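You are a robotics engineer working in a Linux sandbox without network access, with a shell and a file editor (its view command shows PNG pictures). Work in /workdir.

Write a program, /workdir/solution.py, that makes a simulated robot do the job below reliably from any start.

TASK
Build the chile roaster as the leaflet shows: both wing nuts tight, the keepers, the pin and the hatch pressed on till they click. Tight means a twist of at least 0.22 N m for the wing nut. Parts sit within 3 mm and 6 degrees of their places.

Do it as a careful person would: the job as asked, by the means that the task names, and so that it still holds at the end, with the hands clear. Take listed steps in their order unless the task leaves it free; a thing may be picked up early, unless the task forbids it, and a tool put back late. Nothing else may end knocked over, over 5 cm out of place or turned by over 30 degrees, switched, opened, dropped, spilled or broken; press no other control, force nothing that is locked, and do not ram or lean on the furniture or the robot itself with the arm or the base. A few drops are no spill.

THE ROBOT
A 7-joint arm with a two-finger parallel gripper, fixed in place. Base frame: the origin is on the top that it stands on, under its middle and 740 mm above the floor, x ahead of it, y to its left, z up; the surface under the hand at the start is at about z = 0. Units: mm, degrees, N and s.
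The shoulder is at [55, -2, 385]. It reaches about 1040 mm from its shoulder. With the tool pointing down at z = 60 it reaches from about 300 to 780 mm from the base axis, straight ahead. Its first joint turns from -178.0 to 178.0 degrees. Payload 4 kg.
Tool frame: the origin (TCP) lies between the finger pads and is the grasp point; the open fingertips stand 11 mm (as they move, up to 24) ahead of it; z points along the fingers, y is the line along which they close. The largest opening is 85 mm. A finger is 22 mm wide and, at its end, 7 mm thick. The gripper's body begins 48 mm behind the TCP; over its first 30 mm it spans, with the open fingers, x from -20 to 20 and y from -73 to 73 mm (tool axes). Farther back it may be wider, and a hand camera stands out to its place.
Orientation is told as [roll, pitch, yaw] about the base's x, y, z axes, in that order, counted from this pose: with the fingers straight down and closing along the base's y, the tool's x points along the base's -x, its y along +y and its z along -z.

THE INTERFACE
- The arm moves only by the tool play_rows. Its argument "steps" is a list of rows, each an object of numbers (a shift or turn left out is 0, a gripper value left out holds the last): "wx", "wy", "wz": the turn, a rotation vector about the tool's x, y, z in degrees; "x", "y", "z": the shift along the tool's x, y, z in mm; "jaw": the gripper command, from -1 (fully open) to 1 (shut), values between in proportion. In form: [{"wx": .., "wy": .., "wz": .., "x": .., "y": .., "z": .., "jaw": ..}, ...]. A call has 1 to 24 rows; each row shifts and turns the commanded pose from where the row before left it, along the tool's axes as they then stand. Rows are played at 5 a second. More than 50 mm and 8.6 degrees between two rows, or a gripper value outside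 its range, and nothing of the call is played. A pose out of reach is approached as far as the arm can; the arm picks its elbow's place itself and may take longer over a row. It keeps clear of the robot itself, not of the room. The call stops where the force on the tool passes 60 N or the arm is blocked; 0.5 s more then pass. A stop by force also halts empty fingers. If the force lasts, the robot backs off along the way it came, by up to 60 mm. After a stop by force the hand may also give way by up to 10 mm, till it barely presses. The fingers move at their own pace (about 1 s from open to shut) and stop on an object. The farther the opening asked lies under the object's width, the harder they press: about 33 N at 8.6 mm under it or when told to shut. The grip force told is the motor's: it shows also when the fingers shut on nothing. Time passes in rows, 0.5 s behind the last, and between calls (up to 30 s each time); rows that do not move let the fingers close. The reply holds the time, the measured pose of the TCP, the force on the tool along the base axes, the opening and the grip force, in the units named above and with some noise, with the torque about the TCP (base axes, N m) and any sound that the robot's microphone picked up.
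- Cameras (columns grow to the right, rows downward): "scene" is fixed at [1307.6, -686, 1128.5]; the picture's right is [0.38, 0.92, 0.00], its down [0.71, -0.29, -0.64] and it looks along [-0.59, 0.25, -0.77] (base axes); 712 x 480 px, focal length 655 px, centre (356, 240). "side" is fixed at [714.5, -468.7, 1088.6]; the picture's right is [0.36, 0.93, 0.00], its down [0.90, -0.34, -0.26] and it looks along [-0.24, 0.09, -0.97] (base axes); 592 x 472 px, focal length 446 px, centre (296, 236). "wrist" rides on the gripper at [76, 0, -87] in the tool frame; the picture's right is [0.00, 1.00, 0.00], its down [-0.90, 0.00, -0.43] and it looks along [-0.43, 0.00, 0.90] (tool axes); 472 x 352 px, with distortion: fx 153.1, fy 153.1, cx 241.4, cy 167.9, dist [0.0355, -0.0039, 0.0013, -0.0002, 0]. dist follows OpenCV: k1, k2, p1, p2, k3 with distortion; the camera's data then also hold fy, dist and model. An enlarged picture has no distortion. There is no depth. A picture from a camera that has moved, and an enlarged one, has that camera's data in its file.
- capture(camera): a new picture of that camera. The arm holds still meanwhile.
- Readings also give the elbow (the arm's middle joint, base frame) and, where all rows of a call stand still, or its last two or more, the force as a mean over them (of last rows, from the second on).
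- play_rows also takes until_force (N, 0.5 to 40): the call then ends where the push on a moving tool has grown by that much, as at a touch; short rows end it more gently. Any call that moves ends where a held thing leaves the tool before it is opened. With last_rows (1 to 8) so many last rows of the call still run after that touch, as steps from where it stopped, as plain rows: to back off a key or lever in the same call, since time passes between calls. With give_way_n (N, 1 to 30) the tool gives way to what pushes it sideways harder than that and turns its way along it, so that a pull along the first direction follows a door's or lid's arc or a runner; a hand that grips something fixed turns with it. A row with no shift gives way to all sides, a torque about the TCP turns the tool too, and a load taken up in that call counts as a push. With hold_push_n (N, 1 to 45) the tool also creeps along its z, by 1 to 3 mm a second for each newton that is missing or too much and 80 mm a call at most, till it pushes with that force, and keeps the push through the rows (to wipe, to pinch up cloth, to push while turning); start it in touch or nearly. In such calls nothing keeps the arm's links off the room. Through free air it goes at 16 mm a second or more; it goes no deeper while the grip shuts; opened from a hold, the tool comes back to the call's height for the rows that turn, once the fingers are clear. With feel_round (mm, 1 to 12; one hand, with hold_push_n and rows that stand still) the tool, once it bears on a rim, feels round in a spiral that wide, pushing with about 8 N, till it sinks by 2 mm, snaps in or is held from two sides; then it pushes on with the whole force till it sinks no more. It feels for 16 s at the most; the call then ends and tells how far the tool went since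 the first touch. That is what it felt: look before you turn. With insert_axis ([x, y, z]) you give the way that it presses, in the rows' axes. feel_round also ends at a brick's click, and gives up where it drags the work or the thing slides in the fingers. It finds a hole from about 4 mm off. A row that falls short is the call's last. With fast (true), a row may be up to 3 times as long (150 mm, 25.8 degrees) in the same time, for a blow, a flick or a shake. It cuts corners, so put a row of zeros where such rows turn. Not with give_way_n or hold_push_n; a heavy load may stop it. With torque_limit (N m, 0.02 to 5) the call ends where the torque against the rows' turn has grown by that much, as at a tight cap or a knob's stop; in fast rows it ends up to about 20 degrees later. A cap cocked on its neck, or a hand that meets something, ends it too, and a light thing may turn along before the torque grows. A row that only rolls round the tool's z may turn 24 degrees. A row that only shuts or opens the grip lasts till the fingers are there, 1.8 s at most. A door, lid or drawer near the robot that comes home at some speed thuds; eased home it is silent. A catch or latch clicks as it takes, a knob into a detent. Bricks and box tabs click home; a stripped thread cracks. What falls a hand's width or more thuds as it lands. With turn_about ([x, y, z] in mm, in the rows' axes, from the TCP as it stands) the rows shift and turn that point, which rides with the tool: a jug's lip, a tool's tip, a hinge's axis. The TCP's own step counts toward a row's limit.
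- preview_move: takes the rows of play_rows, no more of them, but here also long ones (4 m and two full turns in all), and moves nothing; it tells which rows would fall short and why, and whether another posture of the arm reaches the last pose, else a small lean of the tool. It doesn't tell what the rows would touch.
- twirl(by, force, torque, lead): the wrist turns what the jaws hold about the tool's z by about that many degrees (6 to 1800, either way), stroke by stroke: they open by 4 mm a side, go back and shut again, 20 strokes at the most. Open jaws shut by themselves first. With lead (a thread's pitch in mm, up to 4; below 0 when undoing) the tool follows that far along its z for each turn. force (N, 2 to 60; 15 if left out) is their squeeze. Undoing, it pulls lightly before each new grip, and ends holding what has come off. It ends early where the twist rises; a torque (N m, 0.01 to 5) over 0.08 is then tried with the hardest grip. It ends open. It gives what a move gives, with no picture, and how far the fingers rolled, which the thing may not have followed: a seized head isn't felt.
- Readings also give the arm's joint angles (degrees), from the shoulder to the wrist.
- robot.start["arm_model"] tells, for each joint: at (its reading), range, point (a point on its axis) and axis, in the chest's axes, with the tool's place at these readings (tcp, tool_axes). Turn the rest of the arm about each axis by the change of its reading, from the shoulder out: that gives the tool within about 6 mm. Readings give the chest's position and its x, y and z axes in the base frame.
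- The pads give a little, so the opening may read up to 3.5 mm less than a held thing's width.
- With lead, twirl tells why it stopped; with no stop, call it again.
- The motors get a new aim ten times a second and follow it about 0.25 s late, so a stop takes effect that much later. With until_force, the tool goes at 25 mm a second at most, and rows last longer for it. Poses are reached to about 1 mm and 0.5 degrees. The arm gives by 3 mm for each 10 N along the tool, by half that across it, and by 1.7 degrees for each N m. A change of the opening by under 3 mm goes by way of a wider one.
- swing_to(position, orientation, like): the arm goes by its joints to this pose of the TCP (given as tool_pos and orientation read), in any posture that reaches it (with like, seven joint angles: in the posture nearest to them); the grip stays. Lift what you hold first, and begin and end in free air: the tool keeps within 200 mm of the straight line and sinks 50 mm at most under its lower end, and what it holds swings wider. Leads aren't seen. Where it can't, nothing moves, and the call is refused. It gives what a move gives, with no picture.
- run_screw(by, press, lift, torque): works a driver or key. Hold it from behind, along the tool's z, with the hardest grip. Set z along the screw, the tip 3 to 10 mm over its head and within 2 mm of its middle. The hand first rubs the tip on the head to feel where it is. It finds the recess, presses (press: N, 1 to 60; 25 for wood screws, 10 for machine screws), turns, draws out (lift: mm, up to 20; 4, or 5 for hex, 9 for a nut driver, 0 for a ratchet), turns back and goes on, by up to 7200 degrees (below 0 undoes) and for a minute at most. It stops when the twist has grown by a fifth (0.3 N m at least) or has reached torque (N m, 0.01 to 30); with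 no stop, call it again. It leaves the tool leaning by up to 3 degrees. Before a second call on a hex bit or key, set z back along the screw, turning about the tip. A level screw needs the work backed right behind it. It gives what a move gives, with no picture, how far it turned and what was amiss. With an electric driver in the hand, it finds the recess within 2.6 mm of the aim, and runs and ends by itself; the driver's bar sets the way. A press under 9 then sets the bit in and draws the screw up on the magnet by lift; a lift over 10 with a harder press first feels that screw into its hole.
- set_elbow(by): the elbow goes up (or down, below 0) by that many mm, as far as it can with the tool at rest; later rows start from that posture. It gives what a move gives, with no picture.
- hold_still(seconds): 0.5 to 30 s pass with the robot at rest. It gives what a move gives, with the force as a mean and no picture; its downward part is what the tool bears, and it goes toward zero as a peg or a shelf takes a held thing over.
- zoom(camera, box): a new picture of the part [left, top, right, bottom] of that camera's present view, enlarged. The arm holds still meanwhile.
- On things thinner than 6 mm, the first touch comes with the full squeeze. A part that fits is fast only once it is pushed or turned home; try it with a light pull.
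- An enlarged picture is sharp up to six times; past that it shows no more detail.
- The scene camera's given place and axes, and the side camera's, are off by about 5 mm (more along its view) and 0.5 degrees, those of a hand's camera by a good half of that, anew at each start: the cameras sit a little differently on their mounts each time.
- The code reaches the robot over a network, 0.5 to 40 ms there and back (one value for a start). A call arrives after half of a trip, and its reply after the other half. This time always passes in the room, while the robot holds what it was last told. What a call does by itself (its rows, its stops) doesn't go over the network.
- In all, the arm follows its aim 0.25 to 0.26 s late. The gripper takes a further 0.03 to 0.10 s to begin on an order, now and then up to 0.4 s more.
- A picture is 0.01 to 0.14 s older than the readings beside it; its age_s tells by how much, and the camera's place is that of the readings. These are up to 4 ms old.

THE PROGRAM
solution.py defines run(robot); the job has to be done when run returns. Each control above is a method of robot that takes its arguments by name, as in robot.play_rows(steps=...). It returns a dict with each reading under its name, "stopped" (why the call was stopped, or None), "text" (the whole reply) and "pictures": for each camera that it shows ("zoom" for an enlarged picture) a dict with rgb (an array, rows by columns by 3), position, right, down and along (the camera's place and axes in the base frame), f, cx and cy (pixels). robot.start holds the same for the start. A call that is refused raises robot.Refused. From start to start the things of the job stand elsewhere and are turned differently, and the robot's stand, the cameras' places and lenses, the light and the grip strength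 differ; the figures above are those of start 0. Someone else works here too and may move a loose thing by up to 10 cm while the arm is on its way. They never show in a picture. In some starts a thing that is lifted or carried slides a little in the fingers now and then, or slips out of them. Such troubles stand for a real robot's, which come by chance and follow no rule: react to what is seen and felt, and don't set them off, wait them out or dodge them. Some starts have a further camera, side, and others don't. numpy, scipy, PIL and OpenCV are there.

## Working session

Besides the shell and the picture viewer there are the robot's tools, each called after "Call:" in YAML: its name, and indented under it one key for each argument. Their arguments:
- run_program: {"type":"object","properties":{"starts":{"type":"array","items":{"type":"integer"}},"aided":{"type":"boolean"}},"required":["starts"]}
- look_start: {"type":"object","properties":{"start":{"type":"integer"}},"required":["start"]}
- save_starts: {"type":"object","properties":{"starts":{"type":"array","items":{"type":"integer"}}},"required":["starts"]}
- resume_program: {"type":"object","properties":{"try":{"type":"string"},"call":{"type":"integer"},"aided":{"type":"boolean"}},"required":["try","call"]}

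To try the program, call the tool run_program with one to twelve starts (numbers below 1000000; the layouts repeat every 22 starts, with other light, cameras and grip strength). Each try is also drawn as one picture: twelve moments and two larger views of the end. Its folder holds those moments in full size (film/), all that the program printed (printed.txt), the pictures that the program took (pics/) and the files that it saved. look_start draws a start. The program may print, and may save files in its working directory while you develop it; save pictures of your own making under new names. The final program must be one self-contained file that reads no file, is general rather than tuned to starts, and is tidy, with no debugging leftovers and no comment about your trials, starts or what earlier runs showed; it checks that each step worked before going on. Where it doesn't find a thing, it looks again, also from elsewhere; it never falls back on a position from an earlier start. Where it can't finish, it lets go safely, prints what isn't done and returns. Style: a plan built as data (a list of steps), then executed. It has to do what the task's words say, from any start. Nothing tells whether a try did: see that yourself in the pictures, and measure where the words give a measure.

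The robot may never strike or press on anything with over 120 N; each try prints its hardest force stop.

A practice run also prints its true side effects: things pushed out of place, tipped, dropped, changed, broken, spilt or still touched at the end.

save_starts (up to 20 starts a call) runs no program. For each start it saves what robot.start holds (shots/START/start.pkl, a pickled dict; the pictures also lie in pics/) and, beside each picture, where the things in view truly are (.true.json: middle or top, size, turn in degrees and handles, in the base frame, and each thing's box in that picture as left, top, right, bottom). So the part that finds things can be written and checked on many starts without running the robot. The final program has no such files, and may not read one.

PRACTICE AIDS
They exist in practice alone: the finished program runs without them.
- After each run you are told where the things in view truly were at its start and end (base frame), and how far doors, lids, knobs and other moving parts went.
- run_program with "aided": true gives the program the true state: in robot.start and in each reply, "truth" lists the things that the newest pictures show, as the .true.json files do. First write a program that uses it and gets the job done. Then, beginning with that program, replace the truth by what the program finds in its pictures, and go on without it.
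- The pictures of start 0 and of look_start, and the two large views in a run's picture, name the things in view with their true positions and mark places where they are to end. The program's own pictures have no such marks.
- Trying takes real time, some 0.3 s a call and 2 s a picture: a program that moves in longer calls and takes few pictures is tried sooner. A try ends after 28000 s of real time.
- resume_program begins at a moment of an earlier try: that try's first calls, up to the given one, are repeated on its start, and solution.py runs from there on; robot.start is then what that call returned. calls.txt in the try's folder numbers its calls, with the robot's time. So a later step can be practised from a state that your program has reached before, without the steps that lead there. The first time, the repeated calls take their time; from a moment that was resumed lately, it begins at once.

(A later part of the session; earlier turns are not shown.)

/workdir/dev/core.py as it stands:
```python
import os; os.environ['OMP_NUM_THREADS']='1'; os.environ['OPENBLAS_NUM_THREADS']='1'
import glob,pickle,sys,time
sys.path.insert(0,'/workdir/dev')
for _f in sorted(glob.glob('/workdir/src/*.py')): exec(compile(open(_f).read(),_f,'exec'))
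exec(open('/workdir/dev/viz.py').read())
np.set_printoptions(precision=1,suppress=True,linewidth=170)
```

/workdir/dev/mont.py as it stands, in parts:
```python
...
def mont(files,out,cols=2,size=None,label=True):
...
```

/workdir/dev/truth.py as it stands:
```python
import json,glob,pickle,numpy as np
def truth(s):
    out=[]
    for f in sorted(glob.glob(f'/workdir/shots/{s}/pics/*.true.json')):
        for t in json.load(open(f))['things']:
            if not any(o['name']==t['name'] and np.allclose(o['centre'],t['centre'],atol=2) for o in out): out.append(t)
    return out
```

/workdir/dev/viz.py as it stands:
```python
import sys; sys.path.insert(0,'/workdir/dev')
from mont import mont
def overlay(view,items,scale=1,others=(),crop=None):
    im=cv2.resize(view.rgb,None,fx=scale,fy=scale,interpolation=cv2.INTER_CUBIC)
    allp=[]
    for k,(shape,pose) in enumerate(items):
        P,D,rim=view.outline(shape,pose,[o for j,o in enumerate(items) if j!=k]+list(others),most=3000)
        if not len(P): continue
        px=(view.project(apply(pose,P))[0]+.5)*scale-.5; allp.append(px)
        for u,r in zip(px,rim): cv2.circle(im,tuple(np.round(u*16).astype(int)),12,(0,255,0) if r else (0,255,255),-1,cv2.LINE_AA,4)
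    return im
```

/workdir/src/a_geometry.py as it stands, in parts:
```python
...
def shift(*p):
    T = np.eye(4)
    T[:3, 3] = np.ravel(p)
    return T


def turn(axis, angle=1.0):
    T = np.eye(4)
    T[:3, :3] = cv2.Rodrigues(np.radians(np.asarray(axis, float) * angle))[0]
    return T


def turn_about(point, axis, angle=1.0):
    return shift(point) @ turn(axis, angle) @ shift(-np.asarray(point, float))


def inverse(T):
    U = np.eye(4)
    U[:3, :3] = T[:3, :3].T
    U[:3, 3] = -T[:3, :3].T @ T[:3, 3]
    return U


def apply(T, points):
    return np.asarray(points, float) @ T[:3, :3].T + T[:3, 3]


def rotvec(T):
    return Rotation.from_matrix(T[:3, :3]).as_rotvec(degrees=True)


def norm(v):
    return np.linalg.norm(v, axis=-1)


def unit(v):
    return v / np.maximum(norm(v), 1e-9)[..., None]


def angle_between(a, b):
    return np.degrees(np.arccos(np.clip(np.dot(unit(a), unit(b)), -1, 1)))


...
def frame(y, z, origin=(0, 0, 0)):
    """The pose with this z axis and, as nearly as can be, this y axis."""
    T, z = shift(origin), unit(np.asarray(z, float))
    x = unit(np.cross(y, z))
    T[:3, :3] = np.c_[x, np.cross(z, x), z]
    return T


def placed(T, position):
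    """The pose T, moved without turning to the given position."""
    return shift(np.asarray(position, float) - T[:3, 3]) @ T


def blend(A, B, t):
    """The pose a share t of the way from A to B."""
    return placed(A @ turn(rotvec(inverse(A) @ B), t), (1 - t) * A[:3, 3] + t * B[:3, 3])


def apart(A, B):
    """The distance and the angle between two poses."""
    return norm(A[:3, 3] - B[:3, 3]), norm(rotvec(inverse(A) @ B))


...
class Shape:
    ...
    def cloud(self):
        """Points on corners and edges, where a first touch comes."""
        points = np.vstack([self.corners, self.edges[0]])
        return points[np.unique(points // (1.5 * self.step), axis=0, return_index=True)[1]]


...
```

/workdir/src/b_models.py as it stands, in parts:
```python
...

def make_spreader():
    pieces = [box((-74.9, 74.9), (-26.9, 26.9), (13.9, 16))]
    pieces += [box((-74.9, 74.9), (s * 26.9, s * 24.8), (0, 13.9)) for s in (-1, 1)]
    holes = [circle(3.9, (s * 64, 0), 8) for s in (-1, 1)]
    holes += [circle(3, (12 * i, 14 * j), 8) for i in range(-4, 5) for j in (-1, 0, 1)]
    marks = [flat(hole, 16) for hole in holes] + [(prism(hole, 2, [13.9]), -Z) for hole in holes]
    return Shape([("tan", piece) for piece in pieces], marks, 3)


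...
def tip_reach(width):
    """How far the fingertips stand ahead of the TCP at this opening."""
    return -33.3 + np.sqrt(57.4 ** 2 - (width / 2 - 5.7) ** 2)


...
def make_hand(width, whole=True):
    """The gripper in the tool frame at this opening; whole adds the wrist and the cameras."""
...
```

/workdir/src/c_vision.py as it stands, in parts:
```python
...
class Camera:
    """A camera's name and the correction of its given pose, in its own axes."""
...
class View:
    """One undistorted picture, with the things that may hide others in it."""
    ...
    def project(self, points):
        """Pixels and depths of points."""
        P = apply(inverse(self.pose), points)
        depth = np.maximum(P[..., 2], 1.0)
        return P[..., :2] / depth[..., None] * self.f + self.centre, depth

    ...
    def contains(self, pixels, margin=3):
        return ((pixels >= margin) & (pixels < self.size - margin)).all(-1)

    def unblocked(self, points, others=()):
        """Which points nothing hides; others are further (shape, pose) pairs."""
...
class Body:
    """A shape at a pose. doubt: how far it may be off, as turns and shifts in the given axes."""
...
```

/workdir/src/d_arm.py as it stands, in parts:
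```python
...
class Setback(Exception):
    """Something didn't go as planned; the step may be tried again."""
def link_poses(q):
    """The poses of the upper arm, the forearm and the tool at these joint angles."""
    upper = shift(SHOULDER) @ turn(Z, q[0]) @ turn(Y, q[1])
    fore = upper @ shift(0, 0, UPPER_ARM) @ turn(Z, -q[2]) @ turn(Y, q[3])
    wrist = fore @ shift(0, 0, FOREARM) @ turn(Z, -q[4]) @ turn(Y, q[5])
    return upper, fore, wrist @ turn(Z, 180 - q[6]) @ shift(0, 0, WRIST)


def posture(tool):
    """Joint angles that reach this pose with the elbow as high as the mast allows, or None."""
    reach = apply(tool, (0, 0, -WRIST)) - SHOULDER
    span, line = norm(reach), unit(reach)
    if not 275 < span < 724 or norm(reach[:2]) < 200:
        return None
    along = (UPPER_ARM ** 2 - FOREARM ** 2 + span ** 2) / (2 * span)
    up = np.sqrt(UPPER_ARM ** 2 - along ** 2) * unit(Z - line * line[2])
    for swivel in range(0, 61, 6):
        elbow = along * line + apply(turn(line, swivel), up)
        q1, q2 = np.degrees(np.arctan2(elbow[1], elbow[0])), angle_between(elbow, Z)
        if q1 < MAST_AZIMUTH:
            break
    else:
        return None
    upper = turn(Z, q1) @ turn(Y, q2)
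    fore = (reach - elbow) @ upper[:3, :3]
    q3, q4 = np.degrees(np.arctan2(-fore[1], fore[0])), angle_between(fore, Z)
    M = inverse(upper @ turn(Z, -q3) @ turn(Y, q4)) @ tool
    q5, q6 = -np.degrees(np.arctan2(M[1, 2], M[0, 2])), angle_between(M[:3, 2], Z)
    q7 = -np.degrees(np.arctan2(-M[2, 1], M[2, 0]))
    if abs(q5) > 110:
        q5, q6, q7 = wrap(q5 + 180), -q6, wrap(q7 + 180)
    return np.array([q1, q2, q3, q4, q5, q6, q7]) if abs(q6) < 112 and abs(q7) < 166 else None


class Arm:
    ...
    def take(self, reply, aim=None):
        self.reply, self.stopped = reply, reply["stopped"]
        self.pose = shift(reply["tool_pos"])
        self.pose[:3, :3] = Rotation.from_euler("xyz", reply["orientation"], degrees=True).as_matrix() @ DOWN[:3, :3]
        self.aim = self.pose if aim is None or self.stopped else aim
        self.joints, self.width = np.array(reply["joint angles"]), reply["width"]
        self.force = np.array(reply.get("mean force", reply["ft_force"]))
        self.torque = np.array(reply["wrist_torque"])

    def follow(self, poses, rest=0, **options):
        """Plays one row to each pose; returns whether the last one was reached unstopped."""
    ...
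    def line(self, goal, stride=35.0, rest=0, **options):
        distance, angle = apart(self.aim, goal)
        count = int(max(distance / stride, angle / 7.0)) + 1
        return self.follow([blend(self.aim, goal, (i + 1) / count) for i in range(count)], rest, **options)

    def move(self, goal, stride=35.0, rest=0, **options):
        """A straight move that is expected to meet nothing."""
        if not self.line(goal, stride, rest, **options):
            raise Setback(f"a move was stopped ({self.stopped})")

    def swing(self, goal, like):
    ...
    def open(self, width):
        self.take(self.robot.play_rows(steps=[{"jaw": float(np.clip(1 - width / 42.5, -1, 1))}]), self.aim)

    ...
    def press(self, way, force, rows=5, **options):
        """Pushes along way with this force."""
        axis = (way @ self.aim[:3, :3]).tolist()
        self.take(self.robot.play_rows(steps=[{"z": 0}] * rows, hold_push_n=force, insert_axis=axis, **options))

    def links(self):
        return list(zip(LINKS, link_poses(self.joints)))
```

```bash
cd /workdir; cat > src/e_cell.py <<'E'


# ----------------------------------------------------------------------------
# The work cell: where things are, what is free, and how the hand gets about.
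# ----------------------------------------------------------------------------


@dataclass(eq=False)
class Thing:
    kind: str
    pose: np.ndarray
    fitted: bool = False

    @property
    def shape(self):
        return SHAPES[self.kind]

    @property
    def middle(self):
        return apply(self.pose, self.shape.middle)

    @property
    def corners(self):
        return apply(self.pose, self.shape.corners)


def lowest(shapes):
    return min(apply(pose, shape.corners)[:, 2].min() for shape, pose in shapes)


def hand_at(width, whole=True):
    return make_hand(int(np.clip(round(width), 0, 85)), whole)


class Cell:
    """held is the thing in the fingers and in_hand its pose in the tool frame."""

    def __init__(self, robot):
        self.robot, self.arm = robot, Arm(robot)
        self.things = [Thing("stand", np.eye(4))]
        self.held, self.in_hand = None, None

    def every(self, kind):
        return [thing for thing in self.things if thing.kind == kind]

    def one(self, kind):
        return self.every(kind)[0]

    def moving(self, tool):
        """The shapes that go along with the tool."""
        shapes = [(hand_at(self.arm.width), tool)]
        return shapes + [(self.held.shape, tool @ self.in_hand)] if self.held else shapes

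    def room(self, shapes, within, skip=()):
        """How near these shapes come to anything on the table, if nearer than within."""
        for thing in self.things:
            if thing is not self.held and thing not in skip:
                for shape, pose in shapes:
                    within = gap(shape, pose, thing.shape, thing.pose, within)
                    if within <= 0:
                        return within
        return within

    def arm_is_free(self, q):
        """Whether the forearm meets nothing and the elbow stays in front of the leaflet's back."""
        fore = link_poses(q)[1]
        for leaflet in self.every("leaflet"):
            elbow, shoulder = apply(inverse(leaflet.pose), [fore[:3, 3], SHOULDER])
            if elbow[1] > max(shoulder[1] + 60, 110):
                return False
        return lowest([(LINKS[1], fore)]) > 20 and self.room([(LINKS[1], fore)], 12) >= 12

    def can_reach(self, tool):
        q = posture(tool)
        return q is not None and self.arm_is_free(q)

    def line_is_free(self, start, goal):
        """Whether a straight move keeps clear; at its ends it may be as near to things as they are."""
        distance, angle = apart(start, goal)
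        ends = [self.room(self.moving(end), 12) for end in (start, goal)]
        for t in np.linspace(0, 1, int(distance / 15 + angle / 8) + 3)[1:-1]:
            margin = min(12, ends[0] + 0.05 * t * distance, ends[1] + 0.05 * (1 - t) * distance) - 1
            shapes = self.moving(blend(start, goal, t))
            if self.room(shapes, 12) < margin or lowest(shapes) < -1:
                return False
        return True

    def above(self, tool, level):
        """A pose within reach from which this one is a free straight move, with all over this level."""
        rise = max(0.0, level - lowest(self.moving(tool)))
        if rise == 0 and self.room(self.moving(tool), 22) >= 22:
            return tool
        outward = unit((tool[:3, 3] - SHOULDER) * (1, 1, 0))
        back = -tool[:3, 2] * (1, 1, 0)
        aside = np.cross(Z, outward)
        for offset in (0 * X, rise * back, 40 * outward, -40 * outward, 90 * outward, -90 * outward,
                       -60 * aside, 60 * aside, 90 * (outward - aside), -160 * outward, 160 * outward):
            top = shift(offset + rise * Z) @ tool
            if self.can_reach(top) and self.room(self.moving(top), 22) >= 22 and self.line_is_free(tool, top):
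                return top
        return None

    def swing_is_free(self, path):
        for q in path:
            shapes = self.moving(link_poses(q)[2])
            if lowest(shapes) < 30 or self.room(shapes, 18) < 18 or not self.arm_is_free(q):
                return False
        return True

    def travel(self, goal, rest=2):
        """Takes the tool to the goal: straight if that is near and free, else up, across and down."""
        arm = self.arm
        distance, angle = apart(arm.pose, goal)
        if distance < 170 and angle < 35 and self.line_is_free(arm.pose, goal):
            ideal = posture(goal)
            if ideal is not None and np.abs(ideal - arm.joints)[[2, 6]].max() < 45:
                return arm.move(goal, rest=rest)
        for level in range(135 if distance > 150 else 55, 420, 40):
            here, there = self.above(arm.pose, level), self.above(goal, level)
            if here is None or there is None or posture(there) is None:
                continue
            first, last = posture(here), posture(there)
            if first is None or abs(first[6] - arm.joints[6]) > 90 or here is arm.pose:
                first = arm.joints
            if self.swing_is_free(np.linspace(first, last, int(np.abs(last - first).max() / 5) + 2)):
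                break
        else:
            raise Setback("there is no free way for the arm")
        if here is not arm.pose:
            arm.move(here)
        first = arm.joints
        for q in np.linspace(first, last, int(abs(last[0] - first[0]) / 50) + 2)[1:]:
            if not arm.swing(link_poses(q)[2], q):
                for step in np.linspace(first, q, int(np.abs(q - first).max() / 25) + 2)[1:]:
                    arm.move(link_poses(step)[2])
            first = q
        arm.move(goal, rest=rest)
E
cat > src/f_grips.py <<'E'


# ----------------------------------------------------------------------------
# Grips, and the search for a grip that suits both where a part is and where it goes.
# ----------------------------------------------------------------------------

STAND_OFF = 70.0     # the hand comes in along its fingers from this far
REGRIP_COST = 9.0


@dataclass(eq=False)
class Grip:
    """pose: the tool in the part's frame. Only a grip that is exact serves to fit the part."""
    pose: np.ndarray
    width: float
    spare: float
    cost: float
    exact: bool


def grips(centre, across, toward, width, depths, leans=range(-165, 181, 15), cost=0.0, spare=(22, 10), exact=True):
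    """Grips that close along across, with the fingertips each of the depths past the centre."""
    for side, lean, (i, depth), (j, extra) in itertools.product((1, -1), leans, enumerate(depths), enumerate(spare)):
        z = apply(turn(across, lean), toward)
        pose = frame(side * np.asarray(across), z, centre + z * (depth - tip_reach(width)))
        yield Grip(pose, width, min(extra, 85 - width), cost + 0.6 * i + 0.8 * j, exact)


def around(axis, first, step):
    return [apply(turn(axis, angle), first) for angle in np.arange(0, 180, step)]


def make_grips():
    upper = range(-75, 76, 15)
    return {
        "upright": [*grips((-33, 0, 85), X, -Z, 5.8, (14,), upper, spare=(30, 14)),
                    *grips((-33, 0, 100), Y, -Z, 33.8, (10,), upper, 1.5, exact=False)],
        "nut": [*grips((0, 0, 8), Y, -Z, 14, (5, 1, -3), upper),
                *grips((0, 0, 16), X, -Z, 35.6, (10, 5), upper, 0.5)],
        "spreader": [grip for x in (0, -16, 16) for grip in grips((x, 0, 9), Y, -Z, 53.8, (6, 2, -2), upper, abs(x) / 30)],
        "drum": [grip for s in (-1, 1) for grip in grips((s * 58.7, 0, 45.7), X, -Z, 12.6, (26, 16), (0, -10, 10, -20, 20), spare=(20, 10))],
        "keeper": [*grips((0, 0, 10), Y, -Z, 43.4, (7, 3, -1), upper), *grips((0, 0, 10), X, -Z, 15.2, (7, 3, -1), upper, 0.5)],
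        "crank": [*grips((10, 0, 0), Y, -Z, 22.2, (9, 5))],
        "pin": [grip for across in around(Z, X, 22.5) for grip in grips((0, 0, 31), across, -Z, 13.8, (7, 4))],
        "hatch": [grip for across in around(Z, X, 22.5) for grip in grips((0, 0, 22), across, -Z, 20, (10, 6, 2), upper)],
    }


GRIPS = make_grips()


@dataclass(eq=False)
class Station:
    """A pose of a part, the way that it is brought there and from how far."""
    pose: np.ndarray
    way: np.ndarray = field(default_factory=lambda: -Z)
    stroke: float = 25.0
    cost: float = 0.0


def awkwardness(cell, thing, station, grip):
    """How tight or strained it is to hold the thing at the station with this grip; None if it can't be."""
    tool = station.pose @ grip.pose
    shut, opened = hand_at(grip.width + 1), hand_at(grip.width + grip.spare)
    if lowest([(shut, tool), (opened, tool)]) < 1.4:
        return None
    back, lifted = tool @ shift(0, 0, -STAND_OFF), shift(-station.way * (station.stroke + 15)) @ tool
    postures = [posture(pose) for pose in (tool, back, lifted)]
    if any(q is None or abs(q[6] - postures[0][6]) > 70 for q in postures):
        return None
    if thing.kind != "drum" and gap(shut, grip.pose, thing.shape, np.eye(4), 1) < -0.2:
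        return None
    shapes = [(opened, blend(tool, back, t)) for t in (0, 0.25, 0.5, 1)] + [(shut, blend(tool, lifted, t)) for t in (0, 0.5, 1)]
    room = cell.room(shapes, 10, [thing])
    if room < 1.5 or not all(cell.arm_is_free(q) for q in postures[:2]):
        return None
    q = postures[0]
    return (10 - room) ** 2 / 25 + max(0, abs(q[6]) - 135) / 25 + max(0, 28 - q[3]) / 20 + abs(q[2]) / 50


def find_route(cell, thing, start, stops, goals):
    """The first grip of the easiest way from start to one of the goals, and the station it leads to."""
    family = GRIPS[thing.kind]
    fingers = np.array([grip.pose[:3, 2] for grip in family])
    order = itertools.count()

    @functools.cache
    def leaning(station):
        lean = np.degrees(np.arccos(np.clip(-fingers @ station.pose[2, :3], -1, 1)))
        return np.where(lean < (92 if station in goals else 66), (lean / 32) ** 2 + station.cost, np.inf)

    def visit(cost, node, station, grip, path):
        if cost < np.inf:
            heapq.heappush(queue, (cost, next(order), False, node, station, grip, path))

    queue, done = [], set()
    heapq.heappush(queue, (0.0, next(order), True, start, None, None, ()))
    while queue:
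        cost, _, checked, node, station, grip, path = heapq.heappop(queue)
        if node in done:
            continue
        if not checked:
            extra = awkwardness(cell, thing, station, grip)
            if extra is not None:
                heapq.heappush(queue, (cost + extra, next(order), True, node, station, grip, path))
            continue
        done.add(node)
        if node in goals:
            return (*path, node)[1:3]
        if node is grip:
            for other in stops + goals * grip.exact:
                visit(cost + leaning(other)[family.index(grip)] + REGRIP_COST * (other in stops), other, other, grip, (*path, grip))
        else:
            for other, lean in zip(family, leaning(node)):
                visit(cost + lean + other.cost, other, node, other, (*path, node))
    raise Setback(f"no grip leads the {thing.kind} to its place")
E
```

```text
(no output)
```

```bash
cd /workdir; cat > src/g_eyes.py <<'E'


# ----------------------------------------------------------------------------
# Looking: enlarged pictures of things, and their poses from these.
# ----------------------------------------------------------------------------

ON_TABLE = (0.3, 0.3, 8, 6, 6, 0.2)
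IN_FINGERS = (3, 8, 3, 3, 0.6, 3)
ON_ASSEMBLY = (0.3, 0.3, 0.5, 0.6, 0.6, 0.4)


class Eyes:
    def __init__(self, cell):
        self.cell, self.arm = cell, cell.arm
        pictures = cell.robot.start["pictures"]
        self.cameras = {name: Camera(name, (0.3, 0.3, 0.3, 3, 3, 4) if name == "wrist" else (0.6, 0.6, 0.6, 5, 5, 8))
                        for name in pictures}
        self.whole = {name: View(pictures[name], self.cameras[name]) for name in pictures}
        self.mount = inverse(self.arm.pose) @ self.whole["wrist"].given
        self.fixed = [name for name in pictures if name != "wrist"]

    def prospect(self, name, tool=None):
        """The whole view that a camera would have, with what of the robot stands in it."""
        view, tool = self.whole[name], self.arm.pose if tool is None else tool
        view.blockers = [(hand_at(self.arm.width, name != "wrist"), tool)]
        if name == "wrist":
            view.given = tool @ self.mount
        else:
            view.blockers += self.arm.links()
        return view

    def zoom(self, name, points, margin=8.0):
        """An enlarged picture that holds these points and a margin of so many mm."""
        whole = self.prospect(name)
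        pixels, depth = whole.project(points)
        low, high = np.clip([pixels.min(0), pixels.max(0)], 0, whole.size)
        share = np.clip(((high - low + 2 * margin * whole.f / np.median(depth)) / whole.size).max(), 1 / 6, 1)
        size = share * whole.size
        corner = np.clip((low + high - size) / 2, 0, whole.size - size)
        reply = self.cell.robot.zoom(camera=name, box=np.r_[corner, corner + size].round().astype(int).tolist())
        return View(reply["pictures"]["zoom"], self.cameras[name], whole.blockers)

    def scenery(self, *but):
        return [(thing.shape, thing.pose) for thing in self.cell.things if thing not in but]

    def share_seen(self, name, thing, tool=None):
        """How much of the thing's outline the camera has in plain sight."""
        view = self.prospect(name, tool)
        points = apply(thing.pose, thing.shape.cloud[::4])
        return np.mean(view.contains(view.project(points)[0]) & view.unblocked(points, self.scenery(thing)))

    def viewpoint(self, thing, distance, lean=0, roll=None):
        """The handiest pose from which the hand's camera sees the thing from this distance."""
        options = []
        outward = unit((thing.middle - SHOULDER) * (1, 1, 0))
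        for tilt, spin in itertools.product((0, 20, 40, 55, -20), range(-150, 151, 30) if roll is None else [roll]):
            tool = turn(np.cross(outward, Z), tilt + lean) @ frame(np.cross(outward, Z), -Z) @ turn(Z, spin)
            tool = placed(tool, thing.middle - apply(tool, apply(self.mount, (0, -0.12 * distance, distance))))
            q = posture(tool)
            if q is not None:
                steep = angle_between(apply(tool, self.mount[:3, 3]) - thing.middle, Z)
                options.append((np.abs(q - self.arm.joints).max() / 60 + (steep / 35) ** 2, tool))
        for _, tool in sorted(options, key=lambda option: option[0]):
            shapes = self.cell.moving(tool)
            if lowest(shapes) > 40 and self.cell.room(shapes, 25) >= 25 and self.cell.can_reach(tool):
                if self.share_seen("wrist", thing, tool) > 0.6:
                    return tool
        return None

    def refit(self, thing, views, doubt=ON_TABLE, axes=np.eye(3), reach=8.0):
        body = Body(thing.shape, thing.pose, doubt, axes)
        fit([body], views, self.scenery(thing), reach=reach)
        trace(thing.kind, [body], views, [thing.pose])
        return body

    def calibrate(self):
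        """Corrects all cameras by views of the base from several sides."""
        base, views = self.cell.one("base"), []
        rolls = (-110, 0, 110) if self.arm.joints[6] < 0 else (110, 0, -110)
        for roll, distance in zip(rolls, (300, 260, 300)):
            tool = self.viewpoint(base, distance, roll=-roll)
            if tool is not None:
                self.cell.travel(tool)
                views.append(self.zoom("wrist", base.corners, 15))
        body = Body(base.shape, base.pose, (0.05, 0.05, 3, 8, 8, 1))
        fit([body], views, self.scenery(base), [self.cameras["wrist"]], 12)
        trace("calibrate", [body], views, [base.pose])
        base.pose = body.pose
E
cat > src/h_skills.py <<'E'


# ----------------------------------------------------------------------------
# Skills.
# ----------------------------------------------------------------------------


class Fitter:
    def __init__(self, robot):
        self.cell = Cell(robot)
        self.arm, self.eyes = self.cell.arm, Eyes(self.cell)
        self.grip = None

    def carry_on(self):
        self.cell.held.pose = self.arm.pose @ self.cell.in_hand

    def pick(self, thing, start, grip):
        cell, arm, eyes = self.cell, self.arm, self.eyes
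        arm.open(grip.width + grip.spare)
        cell.travel(thing.pose @ grip.pose @ shift(0, 0, -STAND_OFF))
        body = eyes.refit(thing, [eyes.zoom("wrist", thing.corners)])
        if body.support < 0.5:
            raise Setback(f"the {thing.kind} isn't where it was")
        thing.pose = body.pose
        tool = thing.pose @ grip.pose
        arm.move(tool @ shift(0, 0, -grip.spare - 12))
        arm.move(tool, 5, rest=1, until_force=6)
        arm.shut()
        note("gripped", arm.width, grip.width, (inverse(tool) @ arm.pose)[:3, 3], arm.force)
        cell.held, self.grip = thing, grip
        cell.in_hand = shift(0, -(inverse(arm.pose) @ tool)[1, 3], 0) @ inverse(arm.pose) @ thing.pose
        arm.move(shift(-start.way * (start.stroke + 15)) @ arm.aim, 10, rest=3)
        note("lifted", arm.width, arm.force, arm.torque)
        self.check_hold()

    def check_hold(self, beside=None):
        cell, eyes, thing = self.cell, self.eyes, self.cell.held
        self.carry_on()
        views = [eyes.zoom("wrist", thing.corners)]
        body = eyes.refit(thing, views, IN_FINGERS, self.arm.pose[:3, :3], 6)
        cell.in_hand = inverse(self.arm.pose) @ body.pose
        self.carry_on()

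    def fetch(self, thing, goals):
        start = Station(thing.pose)
        grip, station = find_route(self.cell, thing, start, [], goals)
        note("route", thing.kind, "lean", angle_between((thing.pose @ grip.pose)[:3, 2], -Z), angle_between((station.pose @ grip.pose)[:3, 2], -Z), grip.width, grip.spare)
        self.pick(thing, start, grip)
        return station

    def tool_for(self, station, short=0.0):
        return shift(-station.way * short) @ station.pose @ inverse(self.cell.in_hand)

    def offset(self, station):
        """How far the held thing is short of the station, and beside the way there."""
        self.carry_on()
        miss = self.cell.held.pose[:3, 3] - station.pose[:3, 3]
        return -miss @ station.way, miss - station.way * (miss @ station.way)

    def bring(self, station):
        self.cell.travel(self.tool_for(station, station.stroke + 12))
        self.check_hold()
        self.arm.move(self.tool_for(station, station.stroke + 5), 5, rest=1)
        note("over", self.offset(station))
        aside = self.offset(station)[1]
        self.arm.move(shift(station.way * 3 - 0.7 * aside) @ self.arm.aim, 5, rest=1)
        note("over", self.offset(station))

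    def lower(self, station, force=4, past=2):
        self.arm.line(shift(station.way * (self.offset(station)[0] + past)) @ self.arm.aim, 2.5, until_force=force)
        note("lowered", self.offset(station), self.arm.force, self.arm.stopped)
        return self.offset(station)[0]

    def let_go(self):
        self.carry_on()
        self.arm.open(self.grip.width + self.grip.spare)
        self.cell.held = None
        self.arm.move(self.arm.pose @ shift(0, 0, -STAND_OFF), 15, rest=2)
E
cat > dev/hooks.py <<'E'
import json,re
_N=[0]; _F=[None]
def note(*a):
    f=_F[0]; t=f.arm.reply['time'] if f else 0
    def r(x):
        if isinstance(x,(float,np.floating)): return f'{x:.2f}'.rstrip('0').rstrip('.')
        if isinstance(x,np.ndarray): return '['+' '.join(r(float(v)) for v in x.ravel())+']'
        if isinstance(x,(tuple,list)): return '('+' '.join(r(v) for v in x)+')'
        return str(x)[:110]
    print(f'{t:.0f}',*[r(x) for x in a],flush=True)
def trace(tag,bodies,views,before):
    _N[0]+=1
    if _F[0] is None: return
    for b,p in zip(bodies,before):
        note(f'fit{_N[0]}',tag,'d',b.axes.T@(apply(b.pose,b.shape.middle)-apply(p,b.shape.middle)),'r',b.axes.T@rotvec(b.pose@inverse(p)),'sup',b.support,b.samples)
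    ims=[overlay(v,[(b.shape,b.pose) for b in bodies]) for v in views]
    if ims: mont(ims,f'fit{_N[0]:03d}.jpg',len(ims),(472,352),False)
KIND={'roaster base':'base','roaster upright':'upright','flame spreader':'spreader','mesh drum':'drum','crank':'crank','wing nut':'nut','axle keeper':'keeper','drum hatch':'hatch','linch pin':'pin','crank holder':'holder','chile roaster leaflet':'leaflet'}
def true_things(T):
    out=[]
    for t in T:
        k=KIND[t['name']]; c=np.array(t['centre'],float); R=turn(Z,t['yaw']); sh=SHAPES[k]
        if k=='leaflet': P=placed(R,(c[0],c[1],0))@shift(0,-96,0)
        elif k=='pin' and t['tilt']>170: P=placed(R@turn(X,180),(c[0],c[1],37.2))
        elif k=='pin' and t['tilt']>20: P=shift(c)@R@turn(X,t['tilt'])@shift(0,0,-18.6)
        elif k=='crank' and t['tilt']>20: P=shift(c)@R@turn(X,t['tilt'])@shift(-sh.middle)
        elif k=='crank': P=shift(c)@R@shift(-sh.middle)
        else: P=placed(R,(c[0],c[1],0))@shift(-sh.middle[0],0,-sh.low[2] if k!='base' else 0)
        out.append(Thing(k,P))
    return out
def seed(f,robot):
    """things from the saved truth of the layout whose base is nearest"""
    from truth import truth
    tp=np.array(robot.start['tool_pos'])
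    s=min(range(20),key=lambda s:norm(np.array(pickle.load(open(f'/workdir/shots/{s}/start.pkl','rb'))['tool_pos'])-tp))
    T=truth(s)
    if not any('leaflet' in t['name'] for t in T): T+= [LEAF[s]] if s in LEAF else []
    f.cell.things+=true_things(T); f.layout=s
    b=f.cell.one('base')
    if f.cell.every('leaflet') and f.cell.one('leaflet').pose[:3,0]@b.pose[:3,0]<0: b.pose=b.pose@turn(Z,180)
    note('layout',s,sorted(t.kind for t in f.cell.things))
LEAF={}
def save(f,tag):
    robot=f.cell.robot; f.cell.robot=f.arm.robot=None
    import types
    pickle.dump(dict(things=[(t.kind,t.pose,t.fitted) for t in f.cell.things],held=f.cell.things.index(f.cell.held) if f.cell.held else None,in_hand=f.cell.in_hand,
        grip=None if f.grip is None else vars(f.grip),fix={k:c.fix for k,c in f.eyes.cameras.items()},mount=f.eyes.mount,start=f.first,aim=f.arm.aim,tag=tag,layout=f.layout,
        pos=f.arm.reply['tool_pos'],extra=getattr(f,'extra',None)),open(f"ck_{f.arm.reply['time']:.1f}.pkl",'wb'))
    f.cell.robot=f.arm.robot=robot; note('CHECKPOINT',tag,f.arm.reply['time'])
def begin(robot):
    st=robot.start
    if st['time']==0:
        f=Fitter(robot); _F[0]=f; f.first=st; f.tag=None; return f
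    c=[pickle.load(open(p,'rb')) for p in sorted(glob.glob(f"/workdir/runs/*/ck_*.pkl")) if abs(float(p.split('ck_')[1][:-4])-st['time'])<1.5]
    d=min(c[::-1],key=lambda d:round(norm(np.array(d['pos'])-st['tool_pos'])))
    robot.start=d['start']; f=Fitter(robot); _F[0]=f; f.first=d['start']; f.arm.take(st,d['aim'])
    f.cell.things=[Thing(*t) for t in d['things']]; f.cell.held=None if d['held'] is None else f.cell.things[d['held']]; f.cell.in_hand=d['in_hand']
    f.grip=d['grip'] and Grip(**d['grip']); f.layout=d['layout']; f.tag=d['tag']; f.extra=d['extra']
    for k,x in d['fix'].items(): f.eyes.cameras[k].fix=x
    note('RESUMED',d['tag']); return f
E
cat >> dev/core.py <<'E'
exec(open('/workdir/dev/hooks.py').read())
E
cat > dev/leaf.py <<'E'
exec(open('/workdir/dev/core.py').read())
from truth import truth
for s in (1,7,9,2):
    d=pickle.load(open(f'shots/{s}/start.pkl','rb')); T=true_things(truth(s))
    V=[View(d['pictures'][k],Camera(k,(1,)*6)) for k in('scene','side')]
    l=[t for t in T if t.kind=='leaflet'][0]; b=Body(l.shape,l.pose,(.01,.01,5,20,20,.01)); fit([b],V,reach=20); print(s,(inverse(l.pose)@b.pose)[:3,3],b.support)
E
python dev/leaf.py; grep -o "chile roaster leaflet middle [^;]*" -r runs/*/ 2>/dev/null | head; ls runs/009_start9
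```

```text
1 [ 5.4 -0.   0. ] 0.4888888888888889
7 [ 3.5 -8.3 -0. ] 0.5666666666666667
9 [ 4.1 -4.3  0. ] 0.7311111111111112
2 [-4.5  5.3 -0. ] 0.4388888888888889
calls.txt
film
film.png
pics
printed.txt
solution.py
```

```bash
cd /workdir; cat > solution.py <<'E'
exec(open('/workdir/dev/core.py').read())
def run(robot):
    f=begin(robot); cell,arm,eyes=f.cell,f.arm,f.eyes
    seed(f,robot)
    eyes.calibrate(); note('cam',eyes.cameras['wrist'].fix[:3,3],rotvec(eyes.cameras['wrist'].fix),cell.one('base').pose[:3,3])
    base=cell.one('base')
    for end,up in zip((0,180),cell.every('upright')):
        st=f.fetch(up,[Station(base.pose@turn(Z,end)@shift(STUD_X,0,PLATE_TOP),stroke=18)])
        f.bring(st); f.lower(st); f.let_go(); up.fitted=True
        b=eyes.refit(up,[eyes.zoom('wrist',up.corners)],(1,1,2,2,2,4)); note('final',(inverse(st.pose)@b.pose)[:3,3])
        up.pose=st.pose
    save(f,'uprights')
E
```

```text
(no output)
```

Call:
run_program:
  starts: [1,8]

```text
start 1: the program ran to its end; ended at 76 s after 47 calls; force stops 0; side effects: none; picture: runs/010_start1/film.png
truly, at the start (base frame, mm): roaster base middle [484.0, 278.0, 19.0], turned 10.0 degrees; roaster upright middle [-22.0, 427.0, 56.0], turned -172.0 degrees; roaster upright middle [452.0, 464.0, 56.0], turned -27.0 degrees; flame spreader middle [771.0, 443.0, 8.0], turned 147.0 degrees; mesh drum middle [145.0, 292.0, 46.0], turned -178.0 degrees; crank middle [293.0, 458.0, 35.0], turned -115.0 degrees; wing nut middle [402.0, 558.0, 11.0], turned 78.0 degrees; axle keeper middle [363.0, 493.0, 9.0], turned 133.0 degrees; wing nut middle [174.0, 416.0, 11.0], turned -49.0 degrees; axle keeper middle [571.0, 449.0, 9.0], turned -44.0 degrees; drum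 hatch middle [725.0, 265.0, 15.0], turned 115.0 degrees; linch pin middle [335.0, 517.0, 19.0], turned 116.0 degrees; chile roaster leaflet middle [453.0, 34.0, 133.0], turned 176.0 degrees; crank holder middle [95.0, 440.0, 46.0], turned 180.0 degrees
truly, at the end (base frame, mm): roaster base middle [484.0, 278.0, 19.0], turned 10.0 degrees; roaster upright middle [368.0, 258.0, 70.0], turned -170.0 degrees; roaster upright middle [600.0, 298.0, 70.0], turned 9.0 degrees; flame spreader middle [771.0, 443.0, 8.0], turned 147.0 degrees; mesh drum middle [145.0, 292.0, 46.0], turned -178.0 degrees; crank middle [293.0, 458.0, 35.0], turned -115.0 degrees; wing nut middle [402.0, 558.0, 11.0], turned 78.0 degrees; axle keeper middle [363.0, 493.0, 9.0], turned 133.0 degrees; wing nut middle [174.0, 416.0, 11.0], turned -49.0 degrees; axle keeper middle [571.0, 449.0, 9.0], turned -44.0 degrees; drum hatch middle [725.0, 265.0, 15.0], turned 115.0 degrees; linch pin middle [335.0, 517.0, 19.0], turned 116.0 degrees; chile roaster leaflet middle [453.0, 34.0, 133.0], turned 176.0 degrees
0 layout 1 (base crank drum hatch holder keeper keeper leaflet nut nut pin spreader stand upright upright)
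18 fit1 calibrate d [0.64 0.11 -0.88] r [-0 0.01 -0.15] sup 0.99 1334
18 cam [-2.31 2.18 4.61] [0.08 0.13 0.03] [484.64 278.11 -0.88]
18 route upright lean 0 0.01 5.8 30
27 fit2 upright d [0.23 -0.13 -0.26] r [-0.03 -0.04 -0.31] sup 0.99 304
31 gripped 5.9 5.8 [-0.34 -0.07 -0.22] [0.16 -0.18 0.25]
34 lifted 5.9 [-0.1 0.08 -0.68] [-0.01 -0.01 -0.02]
34 fit3 upright d [-0.95 0.22 1.18] r [0.1 0.03 0.01] sup 0.97 284
41 fit4 upright d [0.75 -0.3 -1.33] r [-0.21 -0.18 -0.08] sup 0.98 273
43 over (22.78 [-0.19 0.21 0])
44 over (20.38 [0.41 -0.29 0])
46 lowered (0.68 [0.21 -0.19 0]) [-0.7 0.4 -0.2] stopped in row 9: the force on the tool changed by as much as was asked; the commanded pose now lies on the ro
49 fit5 upright d [-0.27 -0.33 -0.68] r [0.36 -0.01 0.1] sup 0.98 262
49 final [0.07 0.18 -0.02]
49 route upright lean 0 0.01 5.8 30
54 fit6 upright d [0.1 0.1 -0.09] r [-0.02 -0.01 -0.08] sup 0.99 290
59 gripped 5.9 5.8 [-0.46 -0.2 0.73] [0.06 -0.05 0.1]
61 lifted 5.9 [-0.03 0.03 -1.15] [0.02 0.03 -0.03]
61 fit7 upright d [-0.62 0.39 0.49] r [-0.18 -0 -0.08] sup 0.98 259
68 fit8 upright d [0.56 -0.24 -0.66] r [0.25 -0.16 0.1] sup 0.98 261
69 over (24.47 [0.85 0.66 0])
70 over (21.07 [-0.55 -1.14 0])
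73 lowered (0.73 [-0.56 -0.28 0]) [-0.6 0 0.5] stopped in row 10: the force on the tool changed by as much as was asked; the commanded pose now lies on the r
76 fit9 upright d [0.16 -0.71 -0.8] r [0.04 -0.2 -0.05] sup 0.98 276
76 final [-0.36 -0.9 -0.05]
76 CHECKPOINT uprights 75.7

start 8: the program ran to its end; ended at 77 s after 46 calls; force stops 0; side effects: none; picture: runs/010_start8/film.png
truly, at the start (base frame, mm): roaster base middle [440.0, 285.0, 19.0], turned 180.0 degrees; roaster upright middle [208.0, 396.0, 56.0], turned -155.0 degrees; roaster upright middle [617.0, 420.0, 56.0], turned 178.0 degrees; flame spreader middle [767.0, 349.0, 8.0], turned 173.0 degrees; mesh drum middle [262.0, 134.0, 46.0], turned 0.0 degrees; crank middle [28.0, 313.0, 35.0], turned 87.0 degrees; wing nut middle [201.0, 219.0, 11.0], turned 179.0 degrees; axle keeper middle [494.0, 459.0, 9.0], turned -121.0 degrees; wing nut middle [383.0, 447.0, 11.0], turned 151.0 degrees; axle keeper middle [303.0, 432.0, 9.0], turned -76.0 degrees; drum hatch middle [692.0, 203.0, 15.0], turned 162.0 degrees; linch pin middle [128.0, 329.0, 19.0], turned 64.0 degrees; chile roaster leaflet middle [541.0, -64.0, 133.0], turned -171.0 degrees
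truly, at the end (base frame, mm): roaster base middle [440.0, 285.0, 19.0], turned 180.0 degrees; roaster upright middle [322.0, 285.0, 70.0], turned 180.0 degrees; roaster upright middle [558.0, 284.0, 70.0], turned 0.0 degrees; flame spreader middle [767.0, 349.0, 8.0], turned 173.0 degrees; mesh drum middle [262.0, 134.0, 46.0], turned 0.0 degrees; crank middle [28.0, 313.0, 35.0], turned 87.0 degrees; wing nut middle [201.0, 219.0, 11.0], turned 179.0 degrees; axle keeper middle [494.0, 459.0, 9.0], turned -121.0 degrees; wing nut middle [383.0, 447.0, 11.0], turned 151.0 degrees; axle keeper middle [303.0, 432.0, 9.0], turned -76.0 degrees; drum hatch middle [692.0, 203.0, 15.0], turned 162.0 degrees; linch pin middle [128.0, 329.0, 19.0], turned 64.0 degrees; chile roaster leaflet middle [541.0, -64.0, 133.0], turned -171.0 degrees
0 layout 8 (base crank drum hatch keeper keeper leaflet nut nut pin spreader stand upright upright)
17 fit1 calibrate d [0.57 0.2 0.59] r [0.02 0 -0.09] sup 0.97 1334
17 cam [1.72 4.08 2.09] [-0.03 -0.01 -0.07] [440.57 285.21 0.59]
17 route upright lean 0 0.02 5.8 30
22 fit2 upright d [1.03 -0.09 0.07] r [-0.02 0.12 0.15] sup 0.99 304
27 gripped 5.9 5.8 [-0.1 0.15 0.75] [-0.14 0.04 0.33]
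29 lifted 5.9 [0 -0.11 -0.98] [0.01 0.01 0.03]
29 fit3 upright d [-0.2 -0.81 0.58] r [-0.44 0.21 -0.18] sup 0.97 398
34 fit4 upright d [0.47 -0.09 -1.47] r [0.13 -0.15 -0.05] sup 0.98 399
35 over (22.54 [0.45 -0.01 0])
36 over (19.64 [-0.35 0.49 0])
39 lowered (0.2 [0.09 0.1 0]) [-0.4 -0.2 0.5] stopped in row 9: the force on the tool changed by as much as was asked; the commanded pose now lies on the ro
42 fit5 upright d [-0.11 -0.26 -0.05] r [-0.26 -0.09 -0.31] sup 0.99 360
42 final [-0.07 0.37 0.14]
42 route upright lean 0 0.02 5.8 30
48 fit6 upright d [0.6 0.51 0.21] r [0.03 0.15 0.45] sup 0.99 298
53 gripped 6.2 5.8 [-0.6 -0.34 0.27] [-0.13 0.13 0.17]
56 lifted 6.2 [-0.01 -0.34 -0.93] [0.02 -0.01 0.01]
56 fit7 upright d [-0.13 -0.69 -0.33] r [-0.56 0.06 0] sup 0.98 399
69 fit8 upright d [1.44 1.14 -0.68] r [0.14 -0.17 0.08] sup 0.97 293
70 over (22.62 [-0.5 0.56 0])
71 over (19.92 [0.1 -0.24 0])
73 lowered (0.68 [0.16 0.48 0]) [1.3 1.6 -0.3] stopped in row 9: the force on the tool changed by as much as was asked; the commanded pose now lies on the ro
76 fit9 upright d [0.34 -0.13 -0.68] r [-0.5 -0.17 -0.06] sup 0.97 380
76 final [0.66 -0.15 0.02]
76 CHECKPOINT uprights 76.5
```

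```bash
cd /workdir; cat > solution.py <<'E'
exec(open('/workdir/dev/core.py').read())
def run(robot):
    f=begin(robot); cell,arm,eyes=f.cell,f.arm,f.eyes
    base=cell.one('base'); base.pose[2,3]=0
    for u in cell.every('upright'): u.pose[2,3]=14
    nut=cell.every('nut')[0]
    seat=base.pose@shift(STUD_X,0,0)
    st=f.fetch(nut,[Station(seat@shift(0,0,STUD_TOP-3)@turn(Z,a),stroke=3) for a in (90+18,270+18,18,198)])
    f.bring(st); f.lower(st,3,6)
    def state(tag):
        f.carry_on(); P=inverse(seat)@nut.pose; note(tag,P[:3,3],np.degrees(np.arctan2(P[1,0],P[0,0])),arm.force,arm.torque,arm.width,arm.stopped, arm.reply.get('sound'))
    state('touch'); print(arm.reply['text'][-400:])
    arm.press(-Z,4); state('press')
    c=seat[:3,3]
    arm.follow([turn_about(c,Z,-4*i)@arm.aim for i in range(1,10)],rest=2); state('turned')
    if f.layout==8:
        arm.line(shift(0,0,3)@arm.aim,1,rest=2); state('pull')
    arm.open(f.grip.width+16); cell.held=None
    arm.move(shift(0,0,40)@arm.aim,10,rest=2)
    b=eyes.refit(nut,[eyes.zoom('wrist',nut.corners)],(3,3,15,.3,.3,5)); nut.pose=b.pose; P=inverse(seat)@nut.pose; note('nut',P[:3,3],np.degrees(np.arctan2(P[1,0],P[0,0])))
    save(f,'nut on')
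E
tail -1 runs/010_start1/calls.txt;tail -1 runs/010_start8/calls.txt
```

```text
47 75.7 s zoom
46 76.6 s zoom
```

Call:
resume_program:
  try: "010_start1"
  call: 47

```text
start 1: the program ran to its end; ended at 114 s after 21 calls; force stops 0; side effects: none; picture: runs/011_start1/film.png
truly, at the start (base frame, mm): roaster base middle [484.0, 278.0, 19.0], turned 10.0 degrees; roaster upright middle [-22.0, 427.0, 56.0], turned -172.0 degrees; roaster upright middle [452.0, 464.0, 56.0], turned -27.0 degrees; flame spreader middle [771.0, 443.0, 8.0], turned 147.0 degrees; mesh drum middle [145.0, 292.0, 46.0], turned -178.0 degrees; crank middle [293.0, 458.0, 35.0], turned -115.0 degrees; wing nut middle [402.0, 558.0, 11.0], turned 78.0 degrees; axle keeper middle [363.0, 493.0, 9.0], turned 133.0 degrees; wing nut middle [174.0, 416.0, 11.0], turned -49.0 degrees; axle keeper middle [571.0, 449.0, 9.0], turned -44.0 degrees; drum hatch middle [725.0, 265.0, 15.0], turned 115.0 degrees; linch pin middle [335.0, 517.0, 19.0], turned 116.0 degrees; chile roaster leaflet middle [453.0, 34.0, 133.0], turned 176.0 degrees; crank holder middle [95.0, 440.0, 46.0], turned 180.0 degrees
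truly, at the end (base frame, mm): roaster base middle [484.0, 278.0, 19.0], turned 10.0 degrees; roaster upright middle [368.0, 257.0, 70.0], turned -170.0 degrees; roaster upright middle [600.0, 298.0, 70.0], turned 10.0 degrees; flame spreader middle [771.0, 443.0, 8.0], turned 147.0 degrees; mesh drum middle [145.0, 292.0, 46.0], turned -178.0 degrees; crank middle [293.0, 458.0, 35.0], turned -115.0 degrees; wing nut middle [360.0, 256.0, 36.0], turned -93.0 degrees; axle keeper middle [363.0, 493.0, 9.0], turned 133.0 degrees; wing nut middle [174.0, 416.0, 11.0], turned -49.0 degrees; axle keeper middle [571.0, 449.0, 9.0], turned -44.0 degrees; drum hatch middle [725.0, 265.0, 15.0], turned 115.0 degrees; linch pin middle [335.0, 517.0, 19.0], turned 116.0 degrees; chile roaster leaflet middle [453.0, 34.0, 133.0], turned 176.0 degrees; crank holder middle [95.0, 440.0, 46.0], turned 180.0 degrees
76 RESUMED uprights
76 route nut lean 15 14.99 35.6 22
84 fit1 nut d [-0.27 -0.13 0.01] r [0.1 0.17 0.38] sup 0.96 141
89 gripped 36.1 35.6 [-0.19 0.16 0.13] [-0.03 -0.18 0.3]
91 lifted 36.1 [0.34 -0.05 0.05] [0.01 0.01 0.03]
91 fit2 nut d [-0.79 -0.36 2.16] r [0.82 1.49 0.82] sup 0.99 164
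103 fit3 nut d [0.1 0.13 0.53] r [-0.17 -0.57 0.45] sup 1 159
104 over (7.63 [-0.79 1.28 0])
105 over (4.63 [0.51 0.28 0])
107 lowered (-0.27 [0.41 -1.62 0]) [-0.6 -0.3 1] stopped in row 4: the force on the tool changed by as much as was asked; the commanded pose now lies on the ro
107 touch [-0.13 1.66 28.23] 107.77 [-0.6 -0.3 1] [-0.02 -0.01 -0.02] 36.1 stopped in row 4: the force on the tool changed by as much as was asked; the commanded pose now lies on the ro None
6.3
joint angles: [52.0, 47.0, 11.4, 131.3, 17.9, -11.7, -34.4]
elbow: [253.6, 240.6, 672.4]
joints allow a turn about the tool's z of: [240.0, -280.0]
chest position: [-0.1, -0.0, 384.7]
chest axes: [[1.0, 0.0, 0.0], [0.0, 1.0, 0.0], [0.0, 0.0, 1.0]]
stopped in row 4: the force on the tool changed by as much as was asked; the commanded pose now lies on the row's line, as far along as the tool got
108 press [-0.7 1.02 27.84] 107.77 [-0.41 -0.41 4.13] [0.05 0.05 -0.01] 36.1 None None
111 turned [0.43 0.28 26.05] 71.84 [0.84 2.28 0.09] [0.06 -0.01 0.02] 36.1 None None
114 fit4 nut d [0.73 0.17 -3.42] r [-1.09 -1.15 5.37] sup 1 165
114 nut [-0.51 0.47 22.63] 77.21
114 CHECKPOINT nut on 113.8
```

Call:
resume_program:
  try: "010_start8"
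  call: 46

```text
start 8: the program crashed; ended at 76 s after 0 calls; force stops 0; side effects: none; picture: runs/012_start8/film.png
truly, at the start (base frame, mm): roaster base middle [440.0, 285.0, 19.0], turned 180.0 degrees; roaster upright middle [208.0, 396.0, 56.0], turned -155.0 degrees; roaster upright middle [617.0, 420.0, 56.0], turned 178.0 degrees; flame spreader middle [767.0, 349.0, 8.0], turned 173.0 degrees; mesh drum middle [262.0, 134.0, 46.0], turned 0.0 degrees; crank middle [28.0, 313.0, 35.0], turned 87.0 degrees; wing nut middle [201.0, 219.0, 11.0], turned 179.0 degrees; axle keeper middle [494.0, 459.0, 9.0], turned -121.0 degrees; wing nut middle [383.0, 447.0, 11.0], turned 151.0 degrees; axle keeper middle [303.0, 432.0, 9.0], turned -76.0 degrees; drum hatch middle [692.0, 203.0, 15.0], turned 162.0 degrees; linch pin middle [128.0, 329.0, 19.0], turned 64.0 degrees; chile roaster leaflet middle [541.0, -64.0, 133.0], turned -171.0 degrees
truly, at the end (base frame, mm): roaster base middle [440.0, 285.0, 19.0], turned 180.0 degrees; roaster upright middle [322.0, 285.0, 70.0], turned 180.0 degrees; roaster upright middle [559.0, 284.0, 70.0], turned 0.0 degrees; flame spreader middle [767.0, 349.0, 8.0], turned 173.0 degrees; mesh drum middle [262.0, 134.0, 46.0], turned 0.0 degrees; crank middle [28.0, 313.0, 35.0], turned 87.0 degrees; wing nut middle [201.0, 219.0, 11.0], turned 179.0 degrees; axle keeper middle [494.0, 459.0, 9.0], turned -121.0 degrees; wing nut middle [383.0, 447.0, 11.0], turned 151.0 degrees; axle keeper middle [303.0, 432.0, 9.0], turned -76.0 degrees; drum hatch middle [692.0, 203.0, 15.0], turned 162.0 degrees; linch pin middle [128.0, 329.0, 19.0], turned 64.0 degrees; chile roaster leaflet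 middle [541.0, -64.0, 133.0], turned -171.0 degrees
76 RESUMED uprights
Traceback (most recent call last):
  File "solution.py", line 8, in run
    st=f.fetch(nut,[Station(seat@shift(0,0,STUD_TOP-3)@turn(Z,a),stroke=3) for a in (90+18,270+18,18,198)])
  File "/workdir/src/h_skills.py", line 46, in fetch
    grip, station = find_route(self.cell, thing, start, [], goals)
                    ~~~~~~~~~~^^^^^^^^^^^^^^^^^^^^^^^^^^^^^^^^^^^^
  File "/workdir/src/f_grips.py", line 116, in find_route
    raise Setback(f"no grip leads the {thing.kind} to its place")
<run_path>.Setback: no grip leads the nut to its place
```

```bash
cd /workdir; python - <<'E'
s=open('src/g_eyes.py').read()
s=s.replace('''        body = Body(base.shape, base.pose, (0.05, 0.05, 3, 8, 8, 1))''','''        body = Body(base.shape, base.pose, (0.02, 0.02, 3, 8, 8, 0.05))''')
s+='''        for name in self.fixed:
            self.align(name, [base], [self.zoom(name, base.corners, 25)], 16)

    def align(self, name, things, views, reach):
        """Corrects a fixed camera by things whose places are known."""
        bodies = [Body(thing.shape, thing.pose, (1e-3,) * 6) for thing in things]
        fit(bodies, views, self.scenery(*things), [self.cameras[name]], reach)
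        trace("align " + name, bodies, views, [thing.pose for thing in things])

    def close_ups(self, thing):
        """Pictures of the thing from the hand, and from each fixed camera that sees it well."""
        return [self.zoom(name, thing.corners) for name in self.cameras
                if name == "wrist" or self.share_seen(name, thing) > 0.25]
'''
open('src/g_eyes.py','w').write(s)
s=open('src/h_skills.py').read()
s=s.replace('''        note("lifted", arm.width, arm.force, arm.torque)
        self.check_hold()
''','''        note("lifted", arm.width, arm.force, arm.torque)
''').replace('''[eyes.zoom("wrist", thing.corners)]
        body = eyes.refit(thing, views, IN''','''eyes.close_ups(thing)
        body = eyes.refit(thing, views, IN''')
open('src/h_skills.py','w').write(s)
E
sed -i 's/if not 275 < span < 724/if not 255 < span < 724/' src/d_arm.py
cat > solution.py <<'E'
exec(open('/workdir/dev/core.py').read())
def run(robot):
    f=begin(robot); cell,arm,eyes=f.cell,f.arm,f.eyes
    seed(f,robot)
    eyes.calibrate(); note('cam',eyes.cameras['wrist'].fix[:3,3],rotvec(eyes.cameras['wrist'].fix),cell.one('base').pose[:3,3])
    base=cell.one('base')
    for end,up in zip((0,180),cell.every('upright')):
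        st=f.fetch(up,[Station(base.pose@turn(Z,end)@shift(STUD_X,0,PLATE_TOP),stroke=18)])
        f.bring(st); f.lower(st); f.let_go(); up.fitted=True
        up.pose=st.pose
    save(f,'uprights')
    nut=cell.every('nut')[1]
    seat=base.pose@shift(STUD_X,0,0)
    st=f.fetch(nut,[Station(seat@shift(0,0,STUD_TOP-3)@turn(Z,a),stroke=3) for a in (90+18,270+18,18,198)])
    f.bring(st); f.lower(st,3,12)
    def state(tag):
        f.carry_on(); P=inverse(seat)@nut.pose; note(tag,P[:3,3],np.degrees(np.arctan2(P[1,0],P[0,0])),arm.force,arm.torque,arm.width,arm.stopped and arm.stopped[:20], [l for l in arm.reply['text'].split('\n') if 'sound' in l or 'heard' in l])
    state('touch')
    arm.press(-Z,5); state('press'); f.check_hold()
    c=seat[:3,3]
    arm.follow([turn_about(c,Z,-4*i)@arm.aim for i in range(1,10)],rest=2); state('turned'); f.check_hold(); state('seen')
    if f.layout==8:
        arm.line(shift(0,0,3)@arm.aim,1,rest=2); state('pull')
    arm.open(f.grip.width+16); cell.held=None
    arm.move(shift(0,0,40)@arm.aim,10,rest=2)
    b=eyes.refit(nut,eyes.close_ups(nut),(3,3,15,.3,.3,5)); nut.pose=b.pose; P=inverse(seat)@nut.pose; note('nut',P[:3,3],np.degrees(np.arctan2(P[1,0],P[0,0])))
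    save(f,'nut on')
E
```

```text
(no output)
```

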